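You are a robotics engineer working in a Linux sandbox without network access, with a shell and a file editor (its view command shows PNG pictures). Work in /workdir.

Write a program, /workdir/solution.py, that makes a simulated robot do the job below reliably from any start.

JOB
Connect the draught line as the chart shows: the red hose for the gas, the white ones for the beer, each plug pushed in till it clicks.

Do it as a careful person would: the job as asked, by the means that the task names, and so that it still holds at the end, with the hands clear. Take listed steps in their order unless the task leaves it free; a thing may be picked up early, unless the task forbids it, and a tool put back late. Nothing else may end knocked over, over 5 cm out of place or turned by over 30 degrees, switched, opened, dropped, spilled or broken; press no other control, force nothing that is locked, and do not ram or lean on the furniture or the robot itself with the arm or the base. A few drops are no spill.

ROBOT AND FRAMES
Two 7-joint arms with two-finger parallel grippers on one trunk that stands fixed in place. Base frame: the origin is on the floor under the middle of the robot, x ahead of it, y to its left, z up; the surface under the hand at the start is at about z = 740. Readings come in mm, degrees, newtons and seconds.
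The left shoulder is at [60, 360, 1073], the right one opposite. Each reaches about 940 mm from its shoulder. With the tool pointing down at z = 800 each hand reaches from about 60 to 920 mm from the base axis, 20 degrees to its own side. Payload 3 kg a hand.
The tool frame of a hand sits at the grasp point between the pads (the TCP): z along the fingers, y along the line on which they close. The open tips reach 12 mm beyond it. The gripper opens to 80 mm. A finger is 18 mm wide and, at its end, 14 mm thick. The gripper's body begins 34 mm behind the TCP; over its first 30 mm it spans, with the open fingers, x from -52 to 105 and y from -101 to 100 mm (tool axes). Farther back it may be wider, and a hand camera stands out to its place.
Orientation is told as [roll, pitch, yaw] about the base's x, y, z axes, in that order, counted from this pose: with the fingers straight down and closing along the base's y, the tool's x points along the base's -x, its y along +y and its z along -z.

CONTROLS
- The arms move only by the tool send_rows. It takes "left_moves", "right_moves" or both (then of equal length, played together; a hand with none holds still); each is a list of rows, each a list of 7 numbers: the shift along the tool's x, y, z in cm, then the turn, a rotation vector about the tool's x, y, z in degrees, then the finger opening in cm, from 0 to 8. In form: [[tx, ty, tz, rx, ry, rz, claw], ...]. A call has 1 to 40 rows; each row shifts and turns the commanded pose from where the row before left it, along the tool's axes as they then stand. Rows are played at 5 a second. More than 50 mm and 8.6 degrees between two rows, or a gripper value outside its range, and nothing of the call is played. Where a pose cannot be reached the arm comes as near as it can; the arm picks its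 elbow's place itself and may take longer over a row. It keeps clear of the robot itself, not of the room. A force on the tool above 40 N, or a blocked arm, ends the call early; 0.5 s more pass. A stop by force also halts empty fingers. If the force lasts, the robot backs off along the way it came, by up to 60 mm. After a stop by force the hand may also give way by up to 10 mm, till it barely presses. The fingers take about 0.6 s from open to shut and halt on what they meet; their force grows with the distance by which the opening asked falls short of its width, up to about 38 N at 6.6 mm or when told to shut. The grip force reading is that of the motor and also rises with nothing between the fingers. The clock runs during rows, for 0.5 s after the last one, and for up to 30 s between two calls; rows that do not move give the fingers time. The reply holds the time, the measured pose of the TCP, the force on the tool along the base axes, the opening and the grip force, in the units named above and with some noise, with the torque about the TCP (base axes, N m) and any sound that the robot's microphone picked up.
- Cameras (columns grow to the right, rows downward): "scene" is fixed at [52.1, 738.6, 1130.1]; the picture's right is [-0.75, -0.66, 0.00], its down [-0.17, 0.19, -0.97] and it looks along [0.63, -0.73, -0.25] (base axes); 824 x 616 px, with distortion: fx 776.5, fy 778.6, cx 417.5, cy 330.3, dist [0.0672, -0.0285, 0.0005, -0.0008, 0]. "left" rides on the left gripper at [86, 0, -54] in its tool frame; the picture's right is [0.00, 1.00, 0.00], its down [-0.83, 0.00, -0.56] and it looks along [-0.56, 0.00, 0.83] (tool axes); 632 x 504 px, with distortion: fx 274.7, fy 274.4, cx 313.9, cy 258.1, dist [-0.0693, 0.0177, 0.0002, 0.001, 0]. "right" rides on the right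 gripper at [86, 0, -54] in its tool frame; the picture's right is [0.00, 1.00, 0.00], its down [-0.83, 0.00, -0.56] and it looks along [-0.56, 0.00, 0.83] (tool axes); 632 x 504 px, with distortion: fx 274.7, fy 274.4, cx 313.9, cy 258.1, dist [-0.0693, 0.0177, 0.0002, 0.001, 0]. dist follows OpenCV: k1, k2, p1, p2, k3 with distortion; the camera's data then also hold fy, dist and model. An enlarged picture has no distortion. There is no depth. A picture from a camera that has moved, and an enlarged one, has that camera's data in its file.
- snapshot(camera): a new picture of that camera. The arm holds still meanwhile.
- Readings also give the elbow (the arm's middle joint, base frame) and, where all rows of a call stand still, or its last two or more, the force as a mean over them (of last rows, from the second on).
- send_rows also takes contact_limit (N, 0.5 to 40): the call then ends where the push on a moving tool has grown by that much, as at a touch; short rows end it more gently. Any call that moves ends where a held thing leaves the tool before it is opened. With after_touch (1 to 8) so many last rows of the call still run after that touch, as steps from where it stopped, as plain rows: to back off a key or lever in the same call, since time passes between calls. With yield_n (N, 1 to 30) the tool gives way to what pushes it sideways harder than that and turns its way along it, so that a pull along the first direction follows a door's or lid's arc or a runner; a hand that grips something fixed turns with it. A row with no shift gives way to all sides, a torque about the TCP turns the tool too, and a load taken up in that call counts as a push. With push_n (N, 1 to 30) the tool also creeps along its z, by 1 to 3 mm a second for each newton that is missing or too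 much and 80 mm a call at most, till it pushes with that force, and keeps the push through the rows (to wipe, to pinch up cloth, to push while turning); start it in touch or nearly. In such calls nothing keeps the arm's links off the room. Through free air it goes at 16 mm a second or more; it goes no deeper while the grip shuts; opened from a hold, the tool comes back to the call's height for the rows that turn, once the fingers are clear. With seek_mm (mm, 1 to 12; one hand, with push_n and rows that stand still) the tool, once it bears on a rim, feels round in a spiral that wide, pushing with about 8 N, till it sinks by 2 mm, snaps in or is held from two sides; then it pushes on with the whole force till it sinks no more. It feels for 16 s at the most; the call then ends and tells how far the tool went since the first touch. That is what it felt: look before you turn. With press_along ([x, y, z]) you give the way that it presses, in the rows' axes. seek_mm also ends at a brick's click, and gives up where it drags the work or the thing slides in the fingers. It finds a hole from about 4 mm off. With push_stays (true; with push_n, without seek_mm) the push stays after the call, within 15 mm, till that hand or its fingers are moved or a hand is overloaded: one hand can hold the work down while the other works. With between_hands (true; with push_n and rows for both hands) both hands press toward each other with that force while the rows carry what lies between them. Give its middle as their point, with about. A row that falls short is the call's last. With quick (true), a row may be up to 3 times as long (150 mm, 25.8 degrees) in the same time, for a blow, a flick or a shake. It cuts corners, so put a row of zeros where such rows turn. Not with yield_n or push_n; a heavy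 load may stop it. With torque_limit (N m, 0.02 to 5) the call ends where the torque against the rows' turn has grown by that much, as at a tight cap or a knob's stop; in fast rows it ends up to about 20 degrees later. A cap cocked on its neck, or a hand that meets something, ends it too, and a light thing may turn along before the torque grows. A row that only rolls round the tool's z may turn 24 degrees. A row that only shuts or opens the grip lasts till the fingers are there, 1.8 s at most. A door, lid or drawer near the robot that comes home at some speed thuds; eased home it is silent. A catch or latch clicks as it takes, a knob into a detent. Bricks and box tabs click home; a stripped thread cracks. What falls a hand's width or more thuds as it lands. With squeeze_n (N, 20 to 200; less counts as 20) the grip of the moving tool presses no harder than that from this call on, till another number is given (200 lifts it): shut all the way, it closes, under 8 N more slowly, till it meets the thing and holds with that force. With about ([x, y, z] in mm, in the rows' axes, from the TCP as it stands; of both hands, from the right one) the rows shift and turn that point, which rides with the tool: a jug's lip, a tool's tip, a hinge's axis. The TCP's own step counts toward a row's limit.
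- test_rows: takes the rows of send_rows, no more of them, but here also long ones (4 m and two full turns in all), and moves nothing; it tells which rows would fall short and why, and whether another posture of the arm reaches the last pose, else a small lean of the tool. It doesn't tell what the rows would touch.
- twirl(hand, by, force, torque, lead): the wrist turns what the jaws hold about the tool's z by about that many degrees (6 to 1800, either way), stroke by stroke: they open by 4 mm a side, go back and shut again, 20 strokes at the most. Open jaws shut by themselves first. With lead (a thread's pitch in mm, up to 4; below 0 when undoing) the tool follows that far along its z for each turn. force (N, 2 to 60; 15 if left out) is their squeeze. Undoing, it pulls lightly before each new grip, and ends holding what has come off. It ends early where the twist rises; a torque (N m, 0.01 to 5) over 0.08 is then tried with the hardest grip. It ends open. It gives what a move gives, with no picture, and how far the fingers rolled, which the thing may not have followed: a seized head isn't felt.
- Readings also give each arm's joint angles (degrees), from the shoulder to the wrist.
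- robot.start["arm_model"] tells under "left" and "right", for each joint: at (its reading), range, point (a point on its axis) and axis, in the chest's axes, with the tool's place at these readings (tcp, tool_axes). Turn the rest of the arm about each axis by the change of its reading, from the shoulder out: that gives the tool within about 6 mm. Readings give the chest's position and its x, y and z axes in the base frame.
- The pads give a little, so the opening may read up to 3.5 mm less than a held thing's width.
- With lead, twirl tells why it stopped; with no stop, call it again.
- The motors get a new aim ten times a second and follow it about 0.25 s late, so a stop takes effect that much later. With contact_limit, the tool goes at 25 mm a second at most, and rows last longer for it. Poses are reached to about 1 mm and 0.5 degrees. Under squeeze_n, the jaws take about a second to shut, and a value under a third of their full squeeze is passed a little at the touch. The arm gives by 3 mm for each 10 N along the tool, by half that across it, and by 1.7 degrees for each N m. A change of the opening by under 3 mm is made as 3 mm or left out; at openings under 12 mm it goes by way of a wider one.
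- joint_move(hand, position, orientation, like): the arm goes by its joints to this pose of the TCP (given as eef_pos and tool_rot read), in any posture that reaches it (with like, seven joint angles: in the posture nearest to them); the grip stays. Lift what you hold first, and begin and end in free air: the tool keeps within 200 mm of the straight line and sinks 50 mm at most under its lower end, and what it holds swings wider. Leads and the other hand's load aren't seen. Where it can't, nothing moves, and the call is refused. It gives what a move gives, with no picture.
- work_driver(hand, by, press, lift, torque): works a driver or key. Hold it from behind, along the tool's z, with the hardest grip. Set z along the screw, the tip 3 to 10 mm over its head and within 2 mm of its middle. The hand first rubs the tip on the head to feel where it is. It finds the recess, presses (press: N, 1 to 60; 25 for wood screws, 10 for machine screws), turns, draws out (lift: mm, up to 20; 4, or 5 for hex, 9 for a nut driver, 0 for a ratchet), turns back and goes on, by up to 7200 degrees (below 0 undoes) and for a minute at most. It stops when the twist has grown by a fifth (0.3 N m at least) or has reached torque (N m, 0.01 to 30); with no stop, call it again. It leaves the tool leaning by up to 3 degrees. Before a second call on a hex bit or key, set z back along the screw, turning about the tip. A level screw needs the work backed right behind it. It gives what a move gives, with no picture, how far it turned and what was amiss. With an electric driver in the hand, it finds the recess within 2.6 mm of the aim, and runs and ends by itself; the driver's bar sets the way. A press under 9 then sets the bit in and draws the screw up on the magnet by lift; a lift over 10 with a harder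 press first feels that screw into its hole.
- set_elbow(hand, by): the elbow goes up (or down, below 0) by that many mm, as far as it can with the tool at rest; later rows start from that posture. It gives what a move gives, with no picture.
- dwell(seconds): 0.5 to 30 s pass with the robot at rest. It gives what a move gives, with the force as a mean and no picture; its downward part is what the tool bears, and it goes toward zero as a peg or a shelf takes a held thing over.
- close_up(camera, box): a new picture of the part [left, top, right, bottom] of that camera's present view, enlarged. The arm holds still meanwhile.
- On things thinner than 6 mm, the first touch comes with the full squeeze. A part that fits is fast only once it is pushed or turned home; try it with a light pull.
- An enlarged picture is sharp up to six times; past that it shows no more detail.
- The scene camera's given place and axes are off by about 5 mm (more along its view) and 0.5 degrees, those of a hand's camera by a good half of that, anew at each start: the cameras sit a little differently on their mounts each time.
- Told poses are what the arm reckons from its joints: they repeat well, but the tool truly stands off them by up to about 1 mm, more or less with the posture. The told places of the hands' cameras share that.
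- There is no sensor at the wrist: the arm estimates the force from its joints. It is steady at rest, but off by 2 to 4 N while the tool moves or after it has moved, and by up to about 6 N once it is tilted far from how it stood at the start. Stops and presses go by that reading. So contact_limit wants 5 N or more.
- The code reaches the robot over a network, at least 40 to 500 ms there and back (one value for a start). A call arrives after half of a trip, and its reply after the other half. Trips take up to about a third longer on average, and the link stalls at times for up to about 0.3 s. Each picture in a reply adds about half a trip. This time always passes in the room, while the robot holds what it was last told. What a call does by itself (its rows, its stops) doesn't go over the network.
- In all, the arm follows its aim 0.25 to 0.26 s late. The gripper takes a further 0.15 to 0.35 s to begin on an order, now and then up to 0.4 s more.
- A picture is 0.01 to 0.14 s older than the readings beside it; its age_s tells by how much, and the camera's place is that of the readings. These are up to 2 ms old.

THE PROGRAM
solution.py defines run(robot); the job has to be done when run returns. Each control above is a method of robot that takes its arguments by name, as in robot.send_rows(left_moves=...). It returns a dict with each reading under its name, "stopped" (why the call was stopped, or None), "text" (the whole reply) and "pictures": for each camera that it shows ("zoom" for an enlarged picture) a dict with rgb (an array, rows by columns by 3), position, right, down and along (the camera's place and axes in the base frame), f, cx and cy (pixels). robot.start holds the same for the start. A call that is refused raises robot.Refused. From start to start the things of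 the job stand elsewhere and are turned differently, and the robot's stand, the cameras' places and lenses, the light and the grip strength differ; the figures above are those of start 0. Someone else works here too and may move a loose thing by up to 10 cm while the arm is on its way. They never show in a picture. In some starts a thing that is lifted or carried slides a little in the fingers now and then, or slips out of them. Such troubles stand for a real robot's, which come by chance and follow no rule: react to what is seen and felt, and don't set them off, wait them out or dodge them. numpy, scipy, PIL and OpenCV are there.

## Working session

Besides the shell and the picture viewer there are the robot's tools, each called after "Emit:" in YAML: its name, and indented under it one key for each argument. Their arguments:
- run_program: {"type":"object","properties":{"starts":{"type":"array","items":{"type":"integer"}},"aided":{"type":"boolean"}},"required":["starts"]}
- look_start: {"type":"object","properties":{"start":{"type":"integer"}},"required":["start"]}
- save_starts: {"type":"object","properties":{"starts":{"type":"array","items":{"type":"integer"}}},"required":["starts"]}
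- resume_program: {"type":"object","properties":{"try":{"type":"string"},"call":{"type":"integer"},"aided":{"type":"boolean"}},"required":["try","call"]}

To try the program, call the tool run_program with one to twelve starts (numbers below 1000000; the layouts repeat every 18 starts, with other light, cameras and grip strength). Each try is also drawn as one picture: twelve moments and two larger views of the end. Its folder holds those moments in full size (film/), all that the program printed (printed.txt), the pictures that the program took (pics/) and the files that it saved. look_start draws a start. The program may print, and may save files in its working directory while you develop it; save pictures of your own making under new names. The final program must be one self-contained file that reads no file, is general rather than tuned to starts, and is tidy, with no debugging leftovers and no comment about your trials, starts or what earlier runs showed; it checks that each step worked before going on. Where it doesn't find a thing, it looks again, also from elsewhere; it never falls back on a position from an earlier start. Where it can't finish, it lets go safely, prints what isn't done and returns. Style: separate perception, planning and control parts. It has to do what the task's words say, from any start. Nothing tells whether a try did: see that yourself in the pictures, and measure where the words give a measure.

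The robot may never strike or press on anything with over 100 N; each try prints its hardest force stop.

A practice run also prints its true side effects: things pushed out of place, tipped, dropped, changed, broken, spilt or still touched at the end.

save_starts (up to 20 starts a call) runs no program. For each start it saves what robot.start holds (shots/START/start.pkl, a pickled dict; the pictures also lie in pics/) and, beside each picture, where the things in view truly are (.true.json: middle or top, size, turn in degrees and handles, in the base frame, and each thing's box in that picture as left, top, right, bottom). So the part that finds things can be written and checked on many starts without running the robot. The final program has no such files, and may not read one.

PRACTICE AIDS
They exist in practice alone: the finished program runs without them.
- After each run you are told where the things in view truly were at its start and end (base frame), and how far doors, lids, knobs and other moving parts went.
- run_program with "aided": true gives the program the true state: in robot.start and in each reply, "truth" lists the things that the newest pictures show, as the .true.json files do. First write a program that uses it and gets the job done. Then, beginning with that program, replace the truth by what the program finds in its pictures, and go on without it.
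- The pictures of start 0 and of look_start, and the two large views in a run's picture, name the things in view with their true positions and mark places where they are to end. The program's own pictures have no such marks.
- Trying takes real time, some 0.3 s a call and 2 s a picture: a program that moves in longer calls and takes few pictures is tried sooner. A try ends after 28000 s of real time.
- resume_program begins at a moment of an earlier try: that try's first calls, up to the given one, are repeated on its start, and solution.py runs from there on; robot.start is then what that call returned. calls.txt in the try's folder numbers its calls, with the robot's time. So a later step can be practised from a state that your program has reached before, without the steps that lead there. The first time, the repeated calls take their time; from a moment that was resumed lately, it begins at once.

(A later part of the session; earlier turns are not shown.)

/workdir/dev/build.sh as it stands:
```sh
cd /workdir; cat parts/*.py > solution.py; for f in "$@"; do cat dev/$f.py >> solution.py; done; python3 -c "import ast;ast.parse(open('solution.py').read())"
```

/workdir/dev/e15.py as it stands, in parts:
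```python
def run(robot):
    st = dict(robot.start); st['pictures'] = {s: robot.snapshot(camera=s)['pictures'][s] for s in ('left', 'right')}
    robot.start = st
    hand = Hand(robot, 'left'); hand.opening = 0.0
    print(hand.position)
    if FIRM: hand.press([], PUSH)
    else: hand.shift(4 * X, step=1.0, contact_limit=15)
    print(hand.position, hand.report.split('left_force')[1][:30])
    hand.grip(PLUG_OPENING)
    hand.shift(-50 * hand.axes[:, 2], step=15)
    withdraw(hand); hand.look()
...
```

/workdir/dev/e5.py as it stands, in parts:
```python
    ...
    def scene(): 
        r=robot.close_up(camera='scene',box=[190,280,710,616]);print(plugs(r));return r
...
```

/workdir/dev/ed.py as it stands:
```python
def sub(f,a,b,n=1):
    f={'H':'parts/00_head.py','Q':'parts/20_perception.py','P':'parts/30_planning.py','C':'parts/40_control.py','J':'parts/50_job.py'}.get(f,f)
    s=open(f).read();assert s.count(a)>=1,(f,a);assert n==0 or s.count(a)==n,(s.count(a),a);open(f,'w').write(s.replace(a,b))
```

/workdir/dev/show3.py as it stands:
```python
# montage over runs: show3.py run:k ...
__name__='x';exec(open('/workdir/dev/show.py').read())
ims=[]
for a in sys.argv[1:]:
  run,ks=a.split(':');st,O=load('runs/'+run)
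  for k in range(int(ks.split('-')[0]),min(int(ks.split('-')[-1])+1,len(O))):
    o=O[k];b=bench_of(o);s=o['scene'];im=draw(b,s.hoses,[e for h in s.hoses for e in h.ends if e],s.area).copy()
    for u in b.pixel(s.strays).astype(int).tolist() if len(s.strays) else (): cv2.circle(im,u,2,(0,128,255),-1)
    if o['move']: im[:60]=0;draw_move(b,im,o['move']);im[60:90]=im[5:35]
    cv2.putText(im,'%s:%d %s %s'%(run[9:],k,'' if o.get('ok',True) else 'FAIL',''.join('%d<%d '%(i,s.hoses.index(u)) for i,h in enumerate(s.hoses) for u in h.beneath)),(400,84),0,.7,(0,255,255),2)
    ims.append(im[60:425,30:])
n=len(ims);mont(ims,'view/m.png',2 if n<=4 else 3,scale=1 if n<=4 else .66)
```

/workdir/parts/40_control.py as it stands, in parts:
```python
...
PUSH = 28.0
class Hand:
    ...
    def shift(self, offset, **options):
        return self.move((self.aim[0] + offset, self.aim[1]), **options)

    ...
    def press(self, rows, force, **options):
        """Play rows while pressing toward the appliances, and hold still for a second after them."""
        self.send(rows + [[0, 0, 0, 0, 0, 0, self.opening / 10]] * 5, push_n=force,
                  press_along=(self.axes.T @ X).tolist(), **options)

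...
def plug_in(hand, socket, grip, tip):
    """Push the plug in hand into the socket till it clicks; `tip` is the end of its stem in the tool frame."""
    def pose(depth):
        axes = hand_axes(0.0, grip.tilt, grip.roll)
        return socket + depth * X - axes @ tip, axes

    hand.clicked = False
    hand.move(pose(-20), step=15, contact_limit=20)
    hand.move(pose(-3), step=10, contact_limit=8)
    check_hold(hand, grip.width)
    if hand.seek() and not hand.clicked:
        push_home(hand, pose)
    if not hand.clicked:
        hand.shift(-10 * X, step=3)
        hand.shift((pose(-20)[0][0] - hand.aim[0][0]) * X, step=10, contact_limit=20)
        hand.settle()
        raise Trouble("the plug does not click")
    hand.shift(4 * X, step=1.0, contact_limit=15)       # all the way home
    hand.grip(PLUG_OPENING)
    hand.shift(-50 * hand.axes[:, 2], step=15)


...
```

Emit:
resume_program:
  try: "044_start117"
  call: 67

```text
start 117: the program ran to its end; ended at 148 s after 7 calls; force stops 0; side effects: none; picture: runs/046_start117/film.png
truly, at the start (base frame, mm): red hose middle [713.0, 257.0, 744.0]; hose plug middle [669.0, 131.0, 748.0], turned -4.0 degrees; hose plug middle [725.0, 124.0, 748.0], turned -4.0 degrees; white hose middle [549.0, 247.0, 744.0]; hose plug middle [563.0, 113.0, 748.0], turned 22.0 degrees; hose plug middle [616.0, 131.0, 748.0], turned 22.0 degrees; white hose middle [760.0, -205.0, 744.0]; hose plug middle [718.0, -98.0, 748.0], turned 41.0 degrees; hose plug middle [763.0, -66.0, 748.0], turned 39.0 degrees; white hose middle [566.0, -158.0, 744.0]; hose plug middle [556.0, -24.0, 748.0], turned -4.0 degrees; hose plug middle [611.0, -32.0, 748.0], turned -4.0 degrees; notched divider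 middle [615.0, 395.0, 780.0], turned 0.0 degrees; thumb nut middle [562.0, 480.0, 747.0], turned -90.0 degrees; stubby bottle middle [747.0, 407.0, 824.0], turned -15.0 degrees; locking peg middle [617.0, 496.0, 749.0], turned -90.0 degrees
truly, at the end (base frame, mm): red hose middle [634.0, 207.0, 768.0]; hose plug middle [714.0, 52.0, 749.0], turned -111.0 degrees; hose plug middle [779.0, 300.0, 792.0], turned -89.0 degrees; white hose middle [546.0, 277.0, 744.0]; hose plug middle [591.0, 158.0, 748.0], turned 50.0 degrees; hose plug middle [612.0, 159.0, 748.0], turned 22.0 degrees; white hose middle [760.0, -205.0, 744.0]; hose plug middle [718.0, -98.0, 748.0], turned 41.0 degrees; hose plug middle [763.0, -66.0, 748.0], turned 39.0 degrees; white hose middle [566.0, -158.0, 744.0]; hose plug middle [556.0, -24.0, 748.0], turned -4.0 degrees; hose plug middle [611.0, -32.0, 748.0], turned -4.0 degrees; stubby bottle middle [747.0, 407.0, 824.0], turned -15.0 degrees; stubby bottle middle [833.0, 407.0, 824.0], turned -65.0 degrees; mini keg middle [940.0, 175.0, 805.0], turned 0.0 degrees; notched divider middle [615.0, 395.0, 780.0], turned 0.0 degrees
[771.  296.4 798.2]
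[773.1 296.5 798.2] : [-29.7, 2.1, 2.9]
left_mean
```

```bash
cd /workdir && export OMP_NUM_THREADS=1 && python3 - <<'E'
exec(open('/workdir/dev/ed.py').read())
sub('C','''    hand.shift(4 * X, step=1.0, contact_limit=15)       # all the way home
''','''    hand.press([], PUSH)        # it clicks a little before it is all the way home
''')
sub('C','''        hand.shift(4 * X, step=1.0, contact_limit=15)
''','''        hand.press([], PUSH)
''')
E
sh dev/build.sh wrap; ls view | head -50; cat dev/e13.py
```

```text
a.png
left_0.png
left_1.png
left_2.png
m.png
m7.png
right_0.png
right_1.png
right_2.png
scene_0.png
scene_1.png
scene_2.png

def open_tasks(scene):
    for colour, *line in CHART:
        line = tuple(line)
        if not set(line) <= set(scene.taken):
            for hose in scene.hoses:
                if hose.colour == colour and set(hose.ports) == set(line) & set(scene.taken):
                    yield hose, line, 0.0
            return
MOST_MOVES = 40
```

View /workdir/start0/pics/000_scene.png

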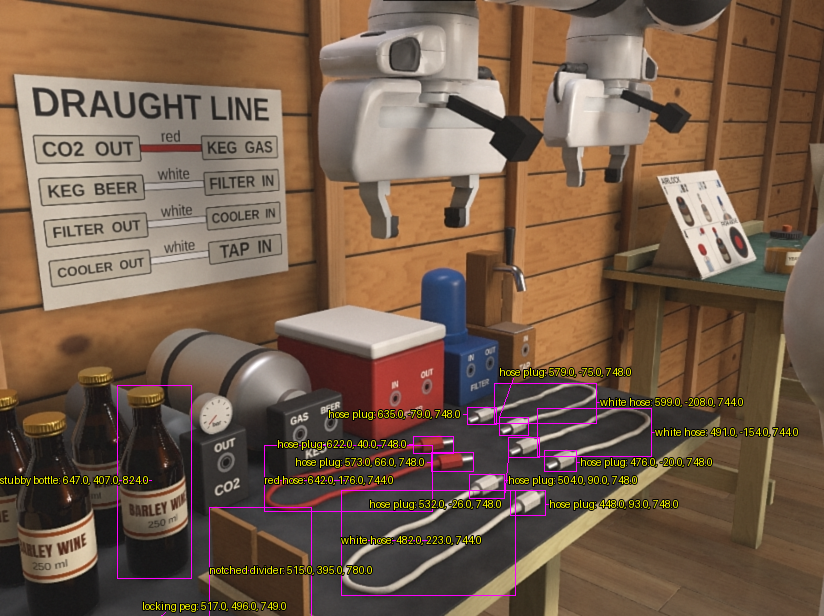

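```bash
cd /workdir && ls shots | sort -n | tr '\n' ' '; python3 - <<'E'
import cv2,numpy as np,glob,os
ims=[]
for k in range(18):
    f=[p for s in os.listdir('shots') if int(s)%18==k for p in glob.glob('shots/%s/pics/*scene.png'%s)]
    im=cv2.imread(f[0])[20:560,0:620];im=cv2.resize(im,None,fx=.53,fy=.53,interpolation=cv2.INTER_AREA);cv2.putText(im,str(k),(5,20),0,.7,(0,255,255),2);ims.append(im)
cv2.imwrite('view/m.png',np.vstack([np.hstack(ims[i:i+6]) for i in (0,6,12)]))
E
```

```text
0 1 2 3 4 5 6 7 8 9 10 11 12 13 14 15 16 17 
```

View /workdir/view/m.png

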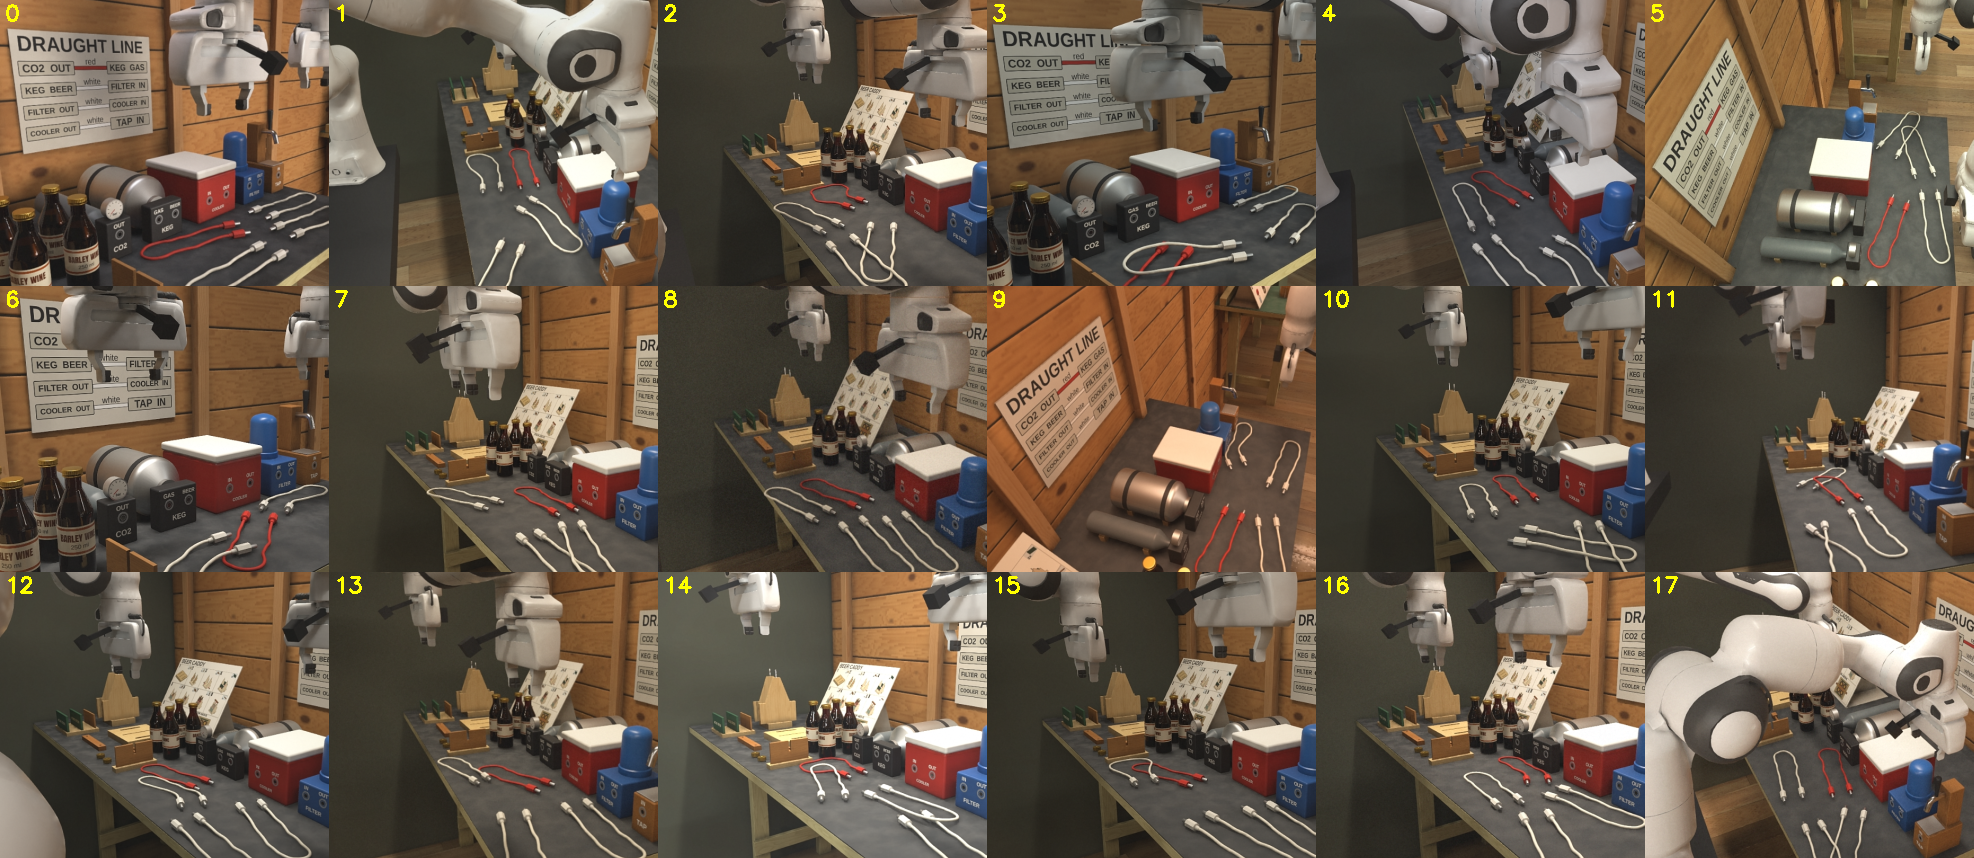

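```bash
cd /workdir && python3 - <<'E'
import cv2,numpy as np,glob,os
ims=[]
for k in (1,2,4,7,8,10,11,12,13,14,15,16,17):
    im=cv2.imread(glob.glob('shots/%d/pics/*scene.png'%k)[0])[0:400,444:824].copy();cv2.putText(im,str(k),(5,20),0,.7,(0,255,255),2);ims.append(im)
ims+= [0*ims[0]]*2
cv2.imwrite('view/m.png',np.vstack([np.hstack(ims[i:i+5]) for i in (0,5,10)]))
E
```

```text
(no output)
```

View /workdir/view/m.png

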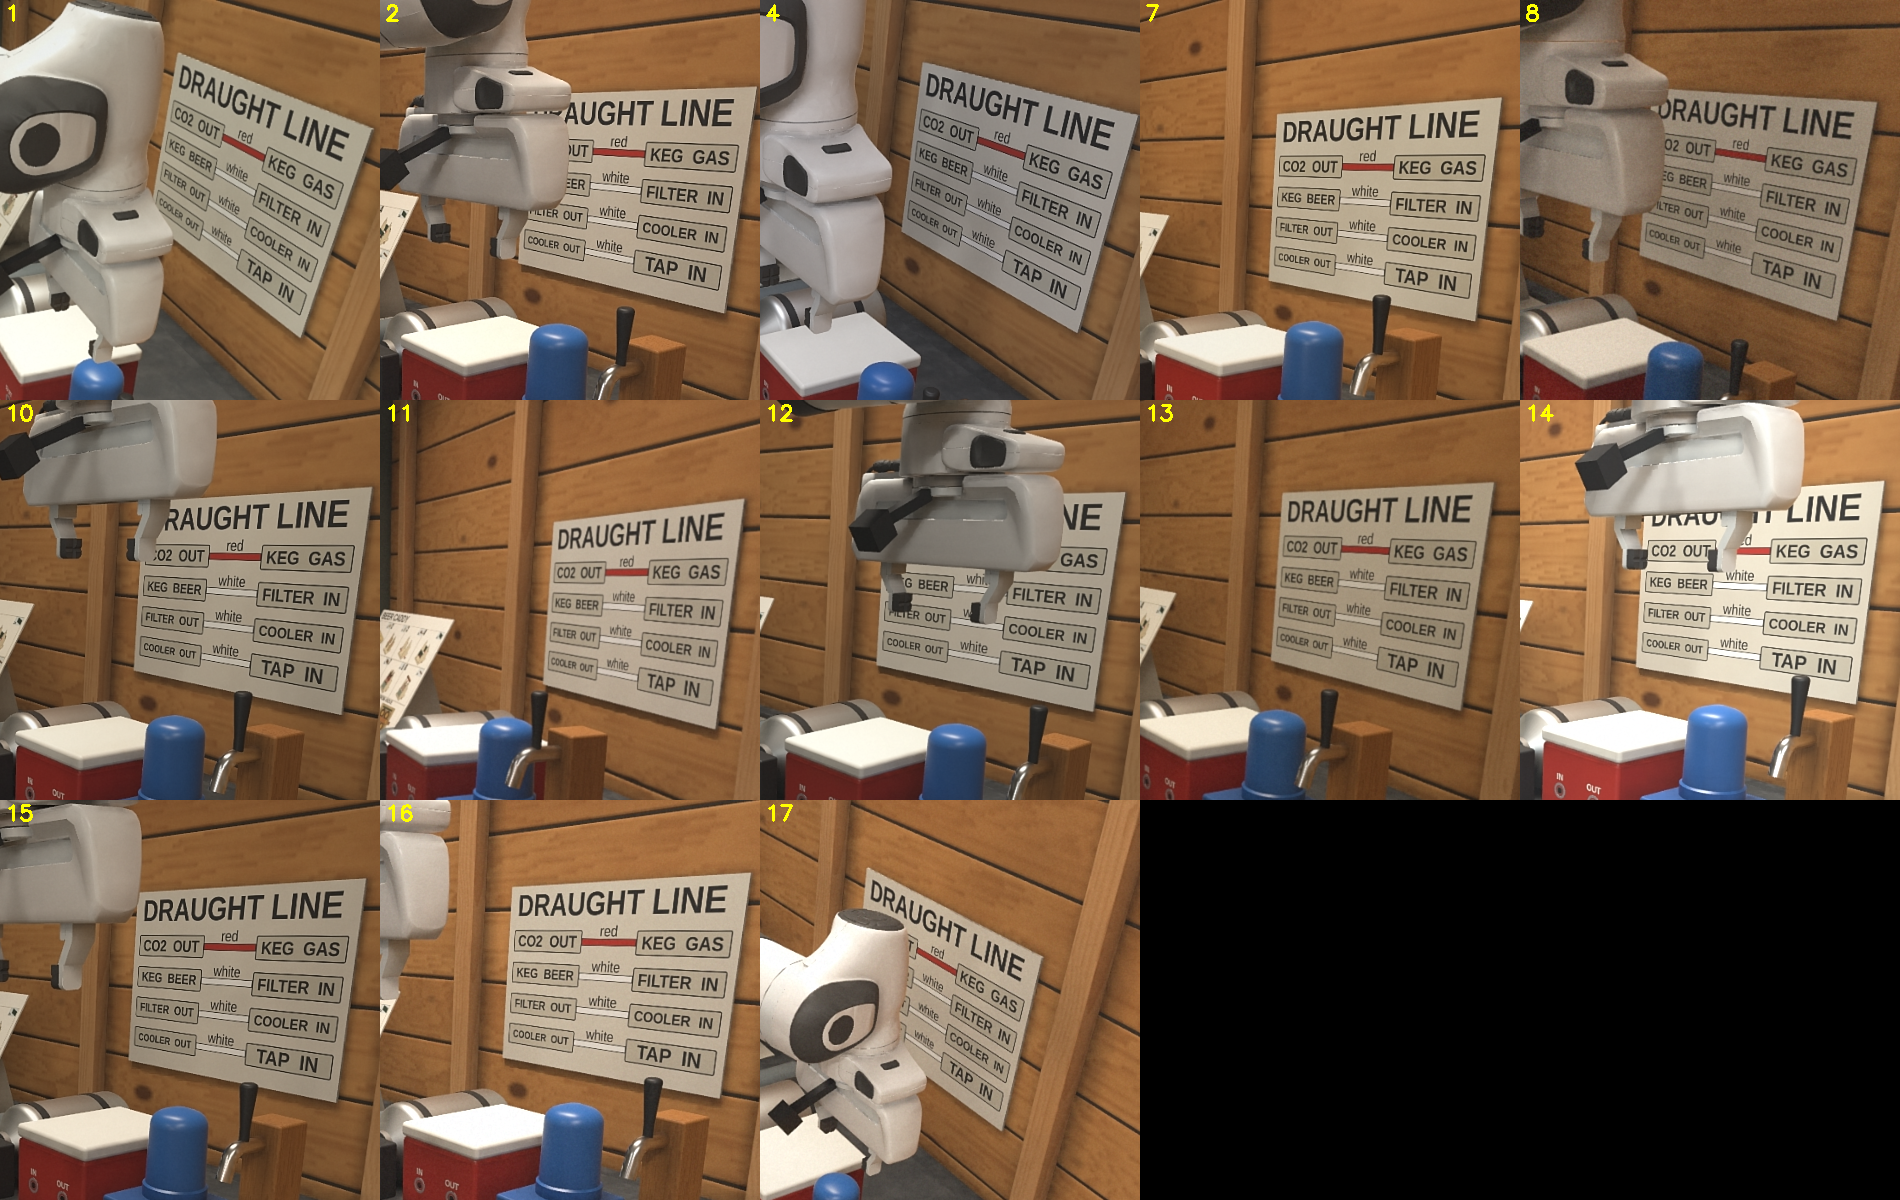

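```bash
cd /workdir && sh dev/build.sh wrap; cp -r parts old/parts_v12
```

```text
(no output)
```

Emit:
run_program:
  starts: [120,121,124,125,126,127,128,129,130,131,132,134]

```text
start 120: the program ran to its end; ended at 862 s after 323 calls; force stops 0; side effects: none; picture: runs/047_start120/film.png
truly, at the start (base frame, mm): red hose middle [613.0, 337.0, 744.0]; hose plug middle [614.0, 202.0, 748.0], turned 18.0 degrees; hose plug middle [668.0, 214.0, 748.0], turned 17.0 degrees; white hose middle [567.0, 252.0, 744.0]; hose plug middle [538.0, 136.0, 748.0], turned -19.0 degrees; hose plug middle [590.0, 115.0, 748.0], turned 0.0 degrees; white hose middle [629.0, -99.0, 744.0]; hose plug middle [640.0, 35.0, 748.0], turned -13.0 degrees; hose plug middle [693.0, 19.0, 748.0], turned -13.0 degrees; white hose middle [499.0, -82.0, 744.0]; hose plug middle [476.0, 50.0, 748.0], turned 2.0 degrees; hose plug middle [532.0, 48.0, 748.0], turned 1.0 degrees; notched divider middle [565.0, 445.0, 780.0], turned 0.0 degrees; stubby bottle middle [697.0, 457.0, 824.0], turned -15.0 degrees; thumb nut middle [512.0, 530.0, 747.0], turned -90.0 degrees; locking peg middle [567.0, 546.0, 749.0], turned -90.0 degrees
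truly, at the end (base frame, mm): red hose middle [601.0, 301.0, 771.0]; hose plug middle [729.0, 249.0, 792.0], turned -90.0 degrees; hose plug middle [729.0, 350.0, 792.0], turned -90.0 degrees; white hose middle [621.0, 54.0, 775.0]; hose plug middle [729.0, -76.0, 792.0], turned 123.0 degrees; hose plug middle [729.0, 201.0, 792.0], turned 76.0 degrees; white hose middle [615.0, -97.0, 768.0]; hose plug middle [729.0, 23.0, 792.0], turned -70.0 degrees; hose plug middle [729.0, -220.0, 792.0], turned 23.0 degrees; white hose middle [610.0, -18.0, 768.0]; hose plug middle [729.0, 87.0, 792.0], turned -83.0 degrees; hose plug middle [729.0, -124.0, 792.0], turned 58.0 degrees; notched divider middle [565.0, 445.0, 780.0], turned 0.0 degrees; locking peg middle [567.0, 546.0, 749.0], turned -90.0 degrees
All four lines are connected.
hIIIIhhIIhhII presses 0 cpu 85

start 121: the program ran to its end; ended at 702 s after 327 calls; force stops 1, the hardest at 40 N; side effects: none; picture: runs/047_start121/film.png
truly, at the start (base frame, mm): red hose middle [653.0, 100.0, 744.0]; hose plug middle [678.0, -33.0, 748.0], turned 25.0 degrees; hose plug middle [730.0, -10.0, 748.0], turned 27.0 degrees; white hose middle [554.0, 217.0, 744.0]; hose plug middle [561.0, 81.0, 748.0], turned 20.0 degrees; hose plug middle [597.0, 95.0, 748.0], turned -12.0 degrees; white hose middle [727.0, -294.0, 744.0]; hose plug middle [704.0, -161.0, 748.0], turned 1.0 degrees; hose plug middle [760.0, -164.0, 748.0], turned 1.0 degrees; white hose middle [555.0, -276.0, 744.0]; hose plug middle [556.0, -142.0, 748.0], turned -8.0 degrees; hose plug middle [610.0, -154.0, 748.0], turned -9.0 degrees; stubby bottle middle [747.0, 357.0, 824.0], turned -15.0 degrees;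 notched divider middle [615.0, 345.0, 780.0], turned 0.0 degrees; stubby bottle middle [833.0, 357.0, 824.0], turned -65.0 degrees; stubby bottle middle [747.0, 443.0, 824.0], turned -40.0 degrees
truly, at the end (base frame, mm): red hose middle [651.0, 201.0, 772.0]; hose plug middle [779.0, 149.0, 792.0], turned -90.0 degrees; hose plug middle [779.0, 250.0, 792.0], turned -90.0 degrees; white hose middle [669.0, -37.0, 773.0]; hose plug middle [779.0, 101.0, 792.0], turned 91.0 degrees; white hose middle [665.0, -198.0, 768.0]; hose plug middle [779.0, -77.0, 792.0], turned -77.0 degrees; hose plug middle [779.0, -320.0, 792.0], turned -76.0 degrees; white hose middle [660.0, -118.0, 768.0]; hose plug middle [779.0, -13.0, 792.0], turned -83.0 degrees; thumb nut middle [562.0, 430.0, 747.0], turned -90.0 degrees
All four lines are connected.
hIpIrhIIpIIpII presses 0 cpu 84

start 124: the program ran to its end; ended at 728 s after 310 calls; force stops 0; side effects: none; picture: runs/047_start124/film.png
truly, at the start (base frame, mm): red hose middle [754.0, 225.0, 744.0]; hose plug middle [701.0, 113.0, 748.0], turned -24.0 degrees; hose plug middle [750.0, 87.0, 748.0], turned -17.0 degrees; white hose middle [607.0, 156.0, 744.0]; hose plug middle [565.0, 28.0, 748.0], turned -3.0 degrees; hose plug middle [621.0, 22.0, 748.0], turned -2.0 degrees; white hose middle [744.0, -126.0, 744.0]; hose plug middle [690.0, -6.0, 748.0], turned 23.0 degrees; hose plug middle [743.0, 10.0, 748.0], turned 24.0 degrees; white hose middle [565.0, -197.0, 744.0]; hose plug middle [577.0, -64.0, 748.0], turned -13.0 degrees; hose plug middle [631.0, -81.0, 748.0], turned -14.0 degrees; notched divider middle [615.0, 395.0, 780.0], turned 0.0 degrees; stubby bottle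 middle [747.0, 407.0, 824.0], turned -15.0 degrees; thumb nut middle [562.0, 480.0, 747.0], turned -90.0 degrees; locking peg middle [617.0, 496.0, 749.0], turned -90.0 degrees
truly, at the end (base frame, mm): red hose middle [655.0, 228.0, 769.0]; hose plug middle [779.0, 199.0, 792.0], turned -88.0 degrees; hose plug middle [779.0, 300.0, 792.0], turned -89.0 degrees; white hose middle [669.0, 13.0, 775.0]; hose plug middle [779.0, -126.0, 792.0], turned 81.0 degrees; hose plug middle [779.0, 151.0, 792.0], turned -127.0 degrees; white hose middle [664.0, -145.0, 772.0]; hose plug middle [779.0, -27.0, 792.0], turned -60.0 degrees; hose plug middle [779.0, -270.0, 792.0], turned 6.0 degrees; white hose middle [660.0, -68.0, 768.0]; hose plug middle [779.0, 37.0, 792.0], turned -24.0 degrees; hose plug middle [779.0, -174.0, 792.0], turned -42.0 degrees; notched divider middle [615.0, 395.0, 780.0], turned 0.0 degrees
All four lines are connected.
rhIIpIIrhIIII presses 0 cpu 103

start 125: the program ran to its end; ended at 906 s after 381 calls; force stops 0; side effects: none; picture: runs/047_start125/film.png
truly, at the start (base frame, mm): red hose middle [586.0, 163.0, 744.0]; hose plug middle [527.0, 43.0, 748.0], turned -11.0 degrees; hose plug middle [582.0, 29.0, 748.0], turned -10.0 degrees; white hose middle [447.0, 218.0, 744.0]; hose plug middle [392.0, 96.0, 748.0], turned -9.0 degrees; hose plug middle [446.0, 84.0, 748.0], turned -9.0 degrees; white hose middle [468.0, -176.0, 746.0]; hose plug middle [524.0, -53.0, 748.0], turned -35.0 degrees; hose plug middle [569.0, -88.0, 748.0], turned -28.0 degrees; white hose middle [413.0, -193.0, 745.0]; hose plug middle [401.0, -58.0, 748.0], turned 0.0 degrees; hose plug middle [446.0, -66.0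, 749.0], turned -89.0 degrees; stubby bottle middle [597.0, 407.0, 824.0], turned -15.0 degrees; stubby bottle middle [683.0, 407.0, 824.0], turned -65.0 degrees; mini keg middle [790.0, 175.0, 805.0], turned 0.0 degrees; notched divider middle [465.0, 395.0, 780.0], turned 0.0 degrees
truly, at the end (base frame, mm): red hose middle [501.0, 252.0, 770.0]; hose plug middle [629.0, 199.0, 792.0], turned -90.0 degrees; hose plug middle [629.0, 300.0, 792.0], turned -90.0 degrees; white hose middle [519.0, 13.0, 774.0]; hose plug middle [629.0, -126.0, 792.0], turned -92.0 degrees; hose plug middle [629.0, 151.0, 792.0], turned 147.0 degrees; white hose middle [515.0, -148.0, 768.0]; hose plug middle [629.0, -27.0, 792.0], turned -26.0 degrees; hose plug middle [629.0, -270.0, 792.0], turned -25.0 degrees; white hose middle [510.0, -68.0, 768.0]; hose plug middle [629.0, 37.0, 792.0], turned -86.0 degrees; hose plug middle [629.0, -174.0, 792.0], turned 81.0 degrees; notched divider middle [465.0, 395.0, 780.0], turned 0.0 degrees; locking peg middle [467.0, 496.0, 749.0], turned -90.0 degrees; stubby bottle middle [597.0, 493.0, 824.0], turned -40.0 degrees; stubby bottle middle [597.0, 407.0, 824.0], turned -15.0 degrees
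All four lines are connected.
hIIhhI!pIIhIppIII presses 0 cpu 114

start 126: the program ran to its end; ended at 736 s after 288 calls; force stops 0; side effects: none; picture: runs/047_start126/film.png
truly, at the start (base frame, mm): red hose middle [642.0, 176.0, 744.0]; hose plug middle [573.0, 66.0, 748.0], turned -22.0 degrees; hose plug middle [622.0, 40.0, 748.0], turned -19.0 degrees; white hose middle [482.0, 223.0, 744.0]; hose plug middle [448.0, 93.0, 748.0], turned 1.0 degrees; hose plug middle [504.0, 90.0, 748.0], turned 1.0 degrees; white hose middle [599.0, -208.0, 744.0]; hose plug middle [579.0, -75.0, 748.0], turned 0.0 degrees; hose plug middle [635.0, -79.0, 748.0], turned 0.0 degrees; white hose middle [491.0, -154.0, 744.0]; hose plug middle [476.0, -20.0, 748.0], turned -2.0 degrees; hose plug middle [532.0, -26.0, 748.0], turned -2.0 degrees; stubby bottle middle [647.0, 407.0, 824.0], turned -15.0 degrees; notched divider middle [515.0, 395.0, 780.0], turned 0.0 degrees; stubby bottle middle [733.0, 407.0, 824.0], turned -65.0 degrees; stubby bottle middle [647.0, 493.0, 824.0], turned -40.0 degrees
truly, at the end (base frame, mm): red hose middle [552.0, 239.0, 769.0]; hose plug middle [679.0, 199.0, 792.0], turned -83.0 degrees; hose plug middle [679.0, 300.0, 792.0], turned -89.0 degrees; white hose middle [569.0, 13.0, 774.0]; hose plug middle [679.0, -126.0, 792.0], turned -69.0 degrees; hose plug middle [679.0, 151.0, 792.0], turned -158.0 degrees; white hose middle [565.0, -148.0, 768.0]; hose plug middle [679.0, -27.0, 792.0], turned -51.0 degrees; hose plug middle [679.0, -270.0, 792.0], turned -76.0 degrees; white hose middle [560.0, -68.0, 769.0]; hose plug middle [679.0, 37.0, 792.0], turned -110.0 degrees; hose plug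 middle [679.0, -174.0, 792.0], turned -106.0 degrees; notched divider middle [515.0, 395.0, 780.0], turned 0.0 degrees; locking peg middle [517.0, 496.0, 749.0], turned -90.0 degrees; locking peg middle [565.0, 512.0, 749.0], turned -90.0 degrees; stubby bottle middle [647.0, 493.0, 824.0], turned -40.0 degrees
All four lines are connected.
hIIhIIpIIII presses 0 cpu 69

start 127: the program ran to its end; ended at 694 s after 314 calls; force stops 0; side effects: none; picture: runs/047_start127/film.png
truly, at the start (base frame, mm): red hose middle [579.0, 228.0, 744.0]; hose plug middle [540.0, 99.0, 748.0], turned -2.0 degrees; hose plug middle [596.0, 94.0, 748.0], turned -1.0 degrees; white hose middle [449.0, 239.0, 744.0]; hose plug middle [424.0, 115.0, 748.0], turned -8.0 degrees; hose plug middle [480.0, 107.0, 748.0], turned -6.0 degrees; white hose middle [588.0, -121.0, 744.0]; hose plug middle [514.0, -18.0, 748.0], turned 40.0 degrees; hose plug middle [560.0, 14.0, 748.0], turned 43.0 degrees; white hose middle [382.0, -263.0, 744.0]; hose plug middle [429.0, -137.0, 748.0], turned -30.0 degrees; hose plug middle [476.0, -167.0, 748.0], turned -29.0 degrees; stubby bottle middle [683.0, 357.0, 824.0], turned -65.0 degrees; stubby bottle middle [597.0, 357.0, 824.0], turned -15.0 degrees; mini keg middle [790.0, 125.0, 805.0], turned 0.0 degrees; stubby bottle middle [683.0, 443.0, 824.0], turned -90.0 degrees
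truly, at the end (base frame, mm): red hose middle [501.0, 202.0, 771.0]; hose plug middle [629.0, 149.0, 792.0], turned -90.0 degrees; hose plug middle [629.0, 250.0, 792.0], turned -89.0 degrees; white hose middle [518.0, -42.0, 774.0]; hose plug middle [629.0, -176.0, 792.0], turned -95.0 degrees; hose plug middle [629.0, 101.0, 792.0], turned 106.0 degrees; white hose middle [515.0, -190.0, 772.0]; hose plug middle [629.0, -77.0, 792.0], turned -86.0 degrees; hose plug middle [629.0, -320.0, 792.0], turned -72.0 degrees; white hose middle [510.0, -118.0, 768.0]; hose plug middle [629.0, -13.0, 792.0], turned -46.0 degrees; hose plug middle [629.0, -224.0, 792.0], turned -73.0 degrees; thumb nut middle [412.0, 485.0, 747.0], turned -90.0 degrees; thumb nut middle [412.0, 430.0, 747.0], turned -90.0 degrees; notched divider middle [465.0, 345.0, 780.0], turned 0.0 degrees; locking peg middle [467.0, 446.0, 749.0], turned -90.0 degrees
All four lines are connected.
h!h!hIIIIIIrpII presses 0 cpu 87

start 128: the program ran to its end; ended at 734 s after 300 calls; force stops 0; side effects: none; picture: runs/047_start128/film.png
truly, at the start (base frame, mm): red hose middle [576.0, 358.0, 744.0]; hose plug middle [570.0, 230.0, 748.0], turned 23.0 degrees; hose plug middle [622.0, 250.0, 748.0], turned 20.0 degrees; white hose middle [442.0, 266.0, 744.0]; hose plug middle [447.0, 132.0, 748.0], turned 18.0 degrees; hose plug middle [501.0, 145.0, 748.0], turned 18.0 degrees; white hose middle [513.0, -42.0, 744.0]; hose plug middle [562.0, 84.0, 748.0], turned -28.0 degrees; hose plug middle [610.0, 51.0, 748.0], turned -28.0 degrees; white hose middle [471.0, -85.0, 746.0]; hose plug middle [439.0, 44.0, 748.0], turned 1.0 degrees; hose plug middle [500.0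, 47.0, 749.0], turned -23.0 degrees; notched divider middle [515.0, 445.0, 780.0], turned 0.0 degrees; stubby bottle middle [647.0, 457.0, 824.0], turned -15.0 degrees; thumb nut middle [462.0, 530.0, 747.0], turned -90.0 degrees; locking peg middle [517.0, 546.0, 749.0], turned -90.0 degrees
truly, at the end (base frame, mm): red hose middle [560.0, 319.0, 774.0]; hose plug middle [679.0, 249.0, 792.0], turned -50.0 degrees; hose plug middle [679.0, 350.0, 792.0], turned -89.0 degrees; white hose middle [569.0, 62.0, 774.0]; hose plug middle [679.0, -76.0, 792.0], turned -89.0 degrees; hose plug middle [679.0, 201.0, 792.0], turned 170.0 degrees; white hose middle [565.0, -98.0, 768.0]; hose plug middle [679.0, 23.0, 792.0], turned -86.0 degrees; hose plug middle [679.0, -220.0, 792.0], turned -84.0 degrees; white hose middle [560.0, -18.0, 769.0]; hose plug middle [679.0, 87.0, 792.0], turned -87.0 degrees; hose plug middle [679.0, -124.0, 792.0], turned -102.0 degrees; notched divider middle [515.0, 445.0, 780.0], turned 0.0 degrees; thumb nut middle [462.0, 530.0, 747.0], turned -90.0 degrees; thumb nut middle [462.0, 585.0, 747.0], turned -90.0 degrees; locking peg middle [517.0, 546.0, 749.0], turned -90.0 degrees
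All four lines are connected.
hIIpphIIIIII presses 0 cpu 95

start 129: the program ran to its end; ended at 1212 s after 478 calls; force stops 0; side effects: none; picture: runs/047_start129/film.png
truly, at the start (base frame, mm): red hose middle [577.0, 343.0, 744.0]; hose plug middle [609.0, 213.0, 748.0], turned 30.0 degrees; hose plug middle [659.0, 236.0, 748.0], turned 32.0 degrees; white hose middle [609.0, 254.0, 752.0]; hose plug middle [521.0, 153.0, 748.0], turned -17.0 degrees; hose plug middle [572.0, 128.0, 748.0], turned -30.0 degrees; white hose middle [697.0, -199.0, 744.0]; hose plug middle [662.0, -70.0, 748.0], turned 7.0 degrees; hose plug middle [717.0, -67.0, 748.0], turned 7.0 degrees; white hose middle [561.0, -106.0, 744.0]; hose plug middle [493.0, 10.0, 748.0], turned 22.0 degrees; hose plug middle [547.0, 27.0, 748.0], turned 22.0 degrees; notched divider middle [565.0, 445.0, 780.0], turned 0.0 degrees; stubby bottle middle [697.0, 457.0, 824.0], turned -15.0 degrees
truly, at the end (base frame, mm): red hose middle [601.0, 302.0, 771.0]; hose plug middle [729.0, 249.0, 792.0], turned -90.0 degrees; hose plug middle [729.0, 350.0, 792.0], turned -90.0 degrees; white hose middle [618.0, 65.0, 774.0]; hose plug middle [729.0, -76.0, 792.0], turned -98.0 degrees; hose plug middle [729.0, 201.0, 792.0], turned -131.0 degrees; white hose middle [615.0, -98.0, 768.0]; hose plug middle [729.0, 23.0, 792.0], turned -51.0 degrees; hose plug middle [729.0, -220.0, 792.0], turned 0.0 degrees; white hose middle [610.0, -18.0, 770.0]; hose plug middle [729.0, 87.0, 792.0], turned 75.0 degrees; hose plug middle [729.0, -124.0, 792.0], turned 89.0 degrees; notched divider middle [565.0, 445.0, 780.0], turned 0.0 degrees; thumb nut middle [512.0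, 530.0, 747.0], turned -90.0 degrees; thumb nut middle [512.0, 585.0, 747.0], turned -90.0 degrees; locking peg middle [567.0, 546.0, 749.0], turned -90.0 degrees
All four lines are connected.
hprhphIIhII!pIIIph!hIppI presses 0 cpu 155

start 130: the program ran to its end; ended at 714 s after 313 calls; force stops 1, the hardest at 40 N; side effects: none; picture: runs/047_start130/film.png
truly, at the start (base frame, mm): red hose middle [580.0, 205.0, 744.0]; hose plug middle [598.0, 72.0, 748.0], turned 23.0 degrees; hose plug middle [651.0, 91.0, 748.0], turned 23.0 degrees; white hose middle [484.0, 150.0, 744.0]; hose plug middle [457.0, 18.0, 748.0], turned 4.0 degrees; hose plug middle [513.0, 18.0, 748.0], turned 4.0 degrees; white hose middle [655.0, -266.0, 744.0]; hose plug middle [603.0, -156.0, 748.0], turned 36.0 degrees; hose plug middle [652.0, -128.0, 748.0], turned 38.0 degrees; white hose middle [506.0, -193.0, 744.0]; hose plug middle [447.0, -72.0, 748.0], turned 18.0 degrees; hose plug middle [501.0, -59.0, 748.0], turned 18.0 degrees; stubby bottle middle [647.0, 357.0, 824.0], turned -15.0 degrees; notched divider middle [515.0, 345.0, 780.0], turned 0.0 degrees; stubby bottle middle [733.0, 357.0, 824.0], turned -65.0 degrees; stubby bottle middle [647.0, 443.0, 824.0], turned -40.0 degrees
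truly, at the end (base frame, mm): red hose middle [551.0, 200.0, 770.0]; hose plug middle [679.0, 149.0, 792.0], turned -91.0 degrees; hose plug middle [679.0, 250.0, 792.0], turned -89.0 degrees; white hose middle [569.0, -37.0, 773.0]; hose plug middle [679.0, -176.0, 792.0], turned -108.0 degrees; hose plug middle [679.0, 101.0, 792.0], turned -97.0 degrees; white hose middle [567.0, -187.0, 769.0]; hose plug middle [679.0, -77.0, 792.0], turned -97.0 degrees; hose plug middle [679.0, -320.0, 792.0], turned 93.0 degrees; white hose middle [560.0, -118.0, 768.0]; hose plug middle [679.0, -13.0, 792.0], turned -78.0 degrees; hose plug middle [679.0, -224.0, 792.0], turned 113.0 degrees; thumb nut middle [462.0, 485.0, 747.0], turned -90.0 degrees; thumb nut middle [462.0, 430.0, 747.0], turned -90.0 degrees; notched divider middle [515.0, 345.0, 780.0], turned 0.0 degrees; locking peg middle [517.0, 446.0, 749.0], turned -90.0 degrees
All four lines are connected.
rhIIpIIphIIII presses 0 cpu 102

start 131: the program ran to its end; ended at 681 s after 287 calls; force stops 0; side effects: none; picture: runs/047_start131/film.png
truly, at the start (base frame, mm): red hose middle [718.0, 320.0, 744.0]; hose plug middle [655.0, 202.0, 748.0], turned -13.0 degrees; hose plug middle [708.0, 186.0, 748.0], turned -13.0 degrees; white hose middle [557.0, 283.0, 744.0]; hose plug middle [547.0, 149.0, 748.0], turned 11.0 degrees; hose plug middle [603.0, 156.0, 748.0], turned 12.0 degrees; white hose middle [670.0, -151.0, 746.0]; hose plug middle [693.0, -15.0, 749.0], turned -169.0 degrees; hose plug middle [765.0, -53.0, 748.0], turned 137.0 degrees; white hose middle [634.0, -71.0, 744.0]; hose plug middle [564.0, 47.0, 748.0], turned 22.0 degrees; hose plug middle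 [633.0, 64.0, 748.0], turned 18.0 degrees; notched divider middle [615.0, 495.0, 780.0], turned 0.0 degrees; stubby bottle middle [747.0, 507.0, 824.0], turned -15.0 degrees; thumb nut middle [562.0, 580.0, 747.0], turned -90.0 degrees; locking peg middle [617.0, 596.0, 749.0], turned -90.0 degrees
truly, at the end (base frame, mm): red hose middle [651.0, 351.0, 770.0]; hose plug middle [779.0, 299.0, 792.0], turned -90.0 degrees; hose plug middle [779.0, 400.0, 792.0], turned -89.0 degrees; white hose middle [669.0, 113.0, 774.0]; hose plug middle [779.0, -26.0, 792.0], turned -69.0 degrees; hose plug middle [779.0, 251.0, 792.0], turned 116.0 degrees; white hose middle [666.0, -57.0, 769.0]; hose plug middle [779.0, 73.0, 792.0], turned -49.0 degrees; hose plug middle [779.0, -170.0, 792.0], turned -27.0 degrees; white hose middle [660.0, 31.0, 770.0]; hose plug middle [779.0, 137.0, 792.0], turned -93.0 degrees; hose plug middle [779.0, -74.0, 792.0], turned -168.0 degrees; notched divider middle [615.0, 495.0, 780.0], turned 0.0 degrees; thumb nut middle [562.0, 580.0, 747.0], turned -90.0 degrees
All four lines are connected.
hIIphIIIIII presses 0 cpu 101

start 132: the program ran to its end; ended at 934 s after 372 calls; force stops 0; side effects: none; picture: runs/047_start132/film.png
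truly, at the start (base frame, mm): red hose middle [481.0, 192.0, 744.0]; hose plug middle [532.0, 68.0, 748.0], turned 38.0 degrees; hose plug middle [578.0, 100.0, 748.0], turned 39.0 degrees; white hose middle [477.0, 340.0, 745.0]; hose plug middle [469.0, 219.0, 748.0], turned -92.0 degrees; hose plug middle [534.0, 215.0, 748.0], turned -6.0 degrees; white hose middle [604.0, -114.0, 744.0]; hose plug middle [550.0, -4.0, 748.0], turned 35.0 degrees; hose plug middle [599.0, 24.0, 748.0], turned 37.0 degrees; white hose middle [439.0, -168.0, 744.0]; hose plug middle [383.0, -45.0, 748.0], turned 16.0 degrees; hose plug middle [438.0, -34.0, 748.0], turned 16.0 degrees; notched divider middle [465.0, 445.0, 780.0], turned 0.0 degrees; stubby bottle middle [597.0, 457.0, 824.0], turned -15.0 degrees; stubby bottle middle [683.0, 457.0, 824.0], turned -65.0 degrees; stubby bottle middle [597.0, 543.0, 824.0], turned -40.0 degrees
truly, at the end (base frame, mm): red hose middle [501.0, 302.0, 771.0]; hose plug middle [629.0, 249.0, 792.0], turned -90.0 degrees; hose plug middle [629.0, 350.0, 792.0], turned -90.0 degrees; white hose middle [521.0, 58.0, 777.0]; hose plug middle [629.0, -76.0, 792.0], turned -90.0 degrees; hose plug middle [629.0, 201.0, 792.0], turned -90.0 degrees; white hose middle [517.0, -87.0, 768.0]; hose plug middle [629.0, 23.0, 792.0], turned 87.0 degrees; hose plug middle [629.0, -220.0, 792.0], turned 87.0 degrees; white hose middle [510.0, -17.0, 768.0]; hose plug middle [629.0, 87.0, 792.0], turned -85.0 degrees; hose plug middle [629.0, -124.0, 792.0], turned -70.0 degrees; notched divider middle [465.0, 445.0, 780.0], turned 0.0 degrees; thumb nut middle [412.0, 530.0, 747.0], turned -90.0 degrees; thumb nut middle [412.0, 585.0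, 747.0], turned -90.0 degrees; locking peg middle [467.0, 546.0, 749.0], turned -90.0 degrees
All four lines are connected.
rhIIpphIIhpIIIrI presses 0 cpu 152

start 134: the program ran to its end; ended at 1002 s after 401 calls; force stops 0; side effects: none; picture: runs/047_start134/film.png
truly, at the start (base frame, mm): red hose middle [601.0, 175.0, 744.0]; hose plug middle [621.0, 43.0, 748.0], turned 24.0 degrees; hose plug middle [673.0, 62.0, 748.0], turned 24.0 degrees; white hose middle [490.0, 173.0, 744.0]; hose plug middle [500.0, 39.0, 748.0], turned 20.0 degrees; hose plug middle [554.0, 54.0, 748.0], turned 20.0 degrees; white hose middle [672.0, -203.0, 744.0]; hose plug middle [655.0, -69.0, 748.0], turned -1.0 degrees; hose plug middle [711.0, -74.0, 748.0], turned -1.0 degrees; white hose middle [577.0, -169.0, 744.0]; hose plug middle [550.0, -37.0, 748.0], turned 4.0 degrees; hose plug middle [606.0, -38.0, 748.0], turned 3.0 degrees; notched divider middle [565.0, 345.0, 780.0], turned 0.0 degrees; stubby bottle middle [697.0, 357.0, 824.0], turned -15.0 degrees; thumb nut middle [512.0, 430.0, 747.0], turned -90.0 degrees; locking peg middle [567.0, 446.0, 749.0], turned -90.0 degrees
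truly, at the end (base frame, mm): red hose middle [601.0, 201.0, 769.0]; hose plug middle [729.0, 149.0, 792.0], turned -95.0 degrees; hose plug middle [729.0, 250.0, 792.0], turned -90.0 degrees; white hose middle [619.0, -37.0, 774.0]; hose plug middle [729.0, -176.0, 792.0], turned -92.0 degrees; hose plug middle [729.0, 101.0, 792.0], turned -95.0 degrees; white hose middle [615.0, -198.0, 768.0]; hose plug middle [729.0, -77.0, 792.0], turned -69.0 degrees; hose plug middle [729.0, -320.0, 792.0], turned -32.0 degrees; white hose middle [610.0, -118.0, 768.0]; hose plug middle [729.0, -13.0, 792.0], turned -75.0 degrees; hose plug middle [729.0, -224.0, 792.0], turned -64.0 degrees; thumb nut middle [512.0, 485.0, 747.0], turned -90.0 degrees; thumb nut middle [512.0, 430.0, 747.0], turned -90.0 degrees; notched divider middle [565.0, 345.0, 780.0], turned 0.0 degrees; locking peg middle [567.0, 446.0, 749.0], turned -90.0 degrees
All four lines are connected.
hIIhrhIIIpIpIppI!I presses 0 cpu 103
```

```bash
cd /workdir && export OMP_NUM_THREADS=1 && for r in runs/044_* runs/047_*; do grep -HE "PRINT T|heard:.*(pop|thud)|left the tool|slip" $r/log.txt | sed 's/runs.//; s/.log.txt//' | cut -c1-60,140-330; done; grep -c "heard: snap" runs/047_start121/log.txt; python3 dev/show3.py 047_start121:14 047_start127:0-2 047_start129:10 047_start129:16-18 047_start125:5
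```

```text
044_start119:   454.2 l [ 684.8  -56.8 1085.6] [0.1, -25.1, 
044_start155:   552.0 l [604.9  -4.3 778.7] [-0.1, -24.9, -9 the hardest at 40 N stopped in row 3 (left hand): the held thing left the tool; the commanded pose is now the measured one
044_start155:PRINT Trying anew: the hose has caught on somet
044_start155:   654.6 l [590.   73.3 778. ] [0.2, -25.2, -80he hardest at 40 N stopped in row 3 (left hand): the held thing left the tool; the commanded pose is now the measured one
044_start155:PRINT Trying anew: the hose has caught on somet
047_start125:PRINT Trying anew: the plug does not click
047_start127:   65.6 r [515.7 -20.7 805.2] [0.0, -0.2, 125.1ht hand): the held thing left the tool; the commanded pose is now the measured one
047_start127:PRINT Trying anew: the hose has caught on somet
047_start127:   101.3 r [510.3 -19.7 791.4] [0.2, 0.0, 127.9ght hand): the held thing left the tool; the commanded pose is now the measured one
047_start127:PRINT Trying anew: the hose has caught on somet
047_start129:PRINT Trying anew: the plug does not click
047_start129:   926.4 r [489.9 -31.6 787. ] [-0.1, -24.9, 66right hand): the held thing left the tool; the commanded pose is now the measured one
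047_start129:PRINT Trying anew: the hose has caught on somet
047_start134:PRINT Trying anew: the plug does not click
8
```

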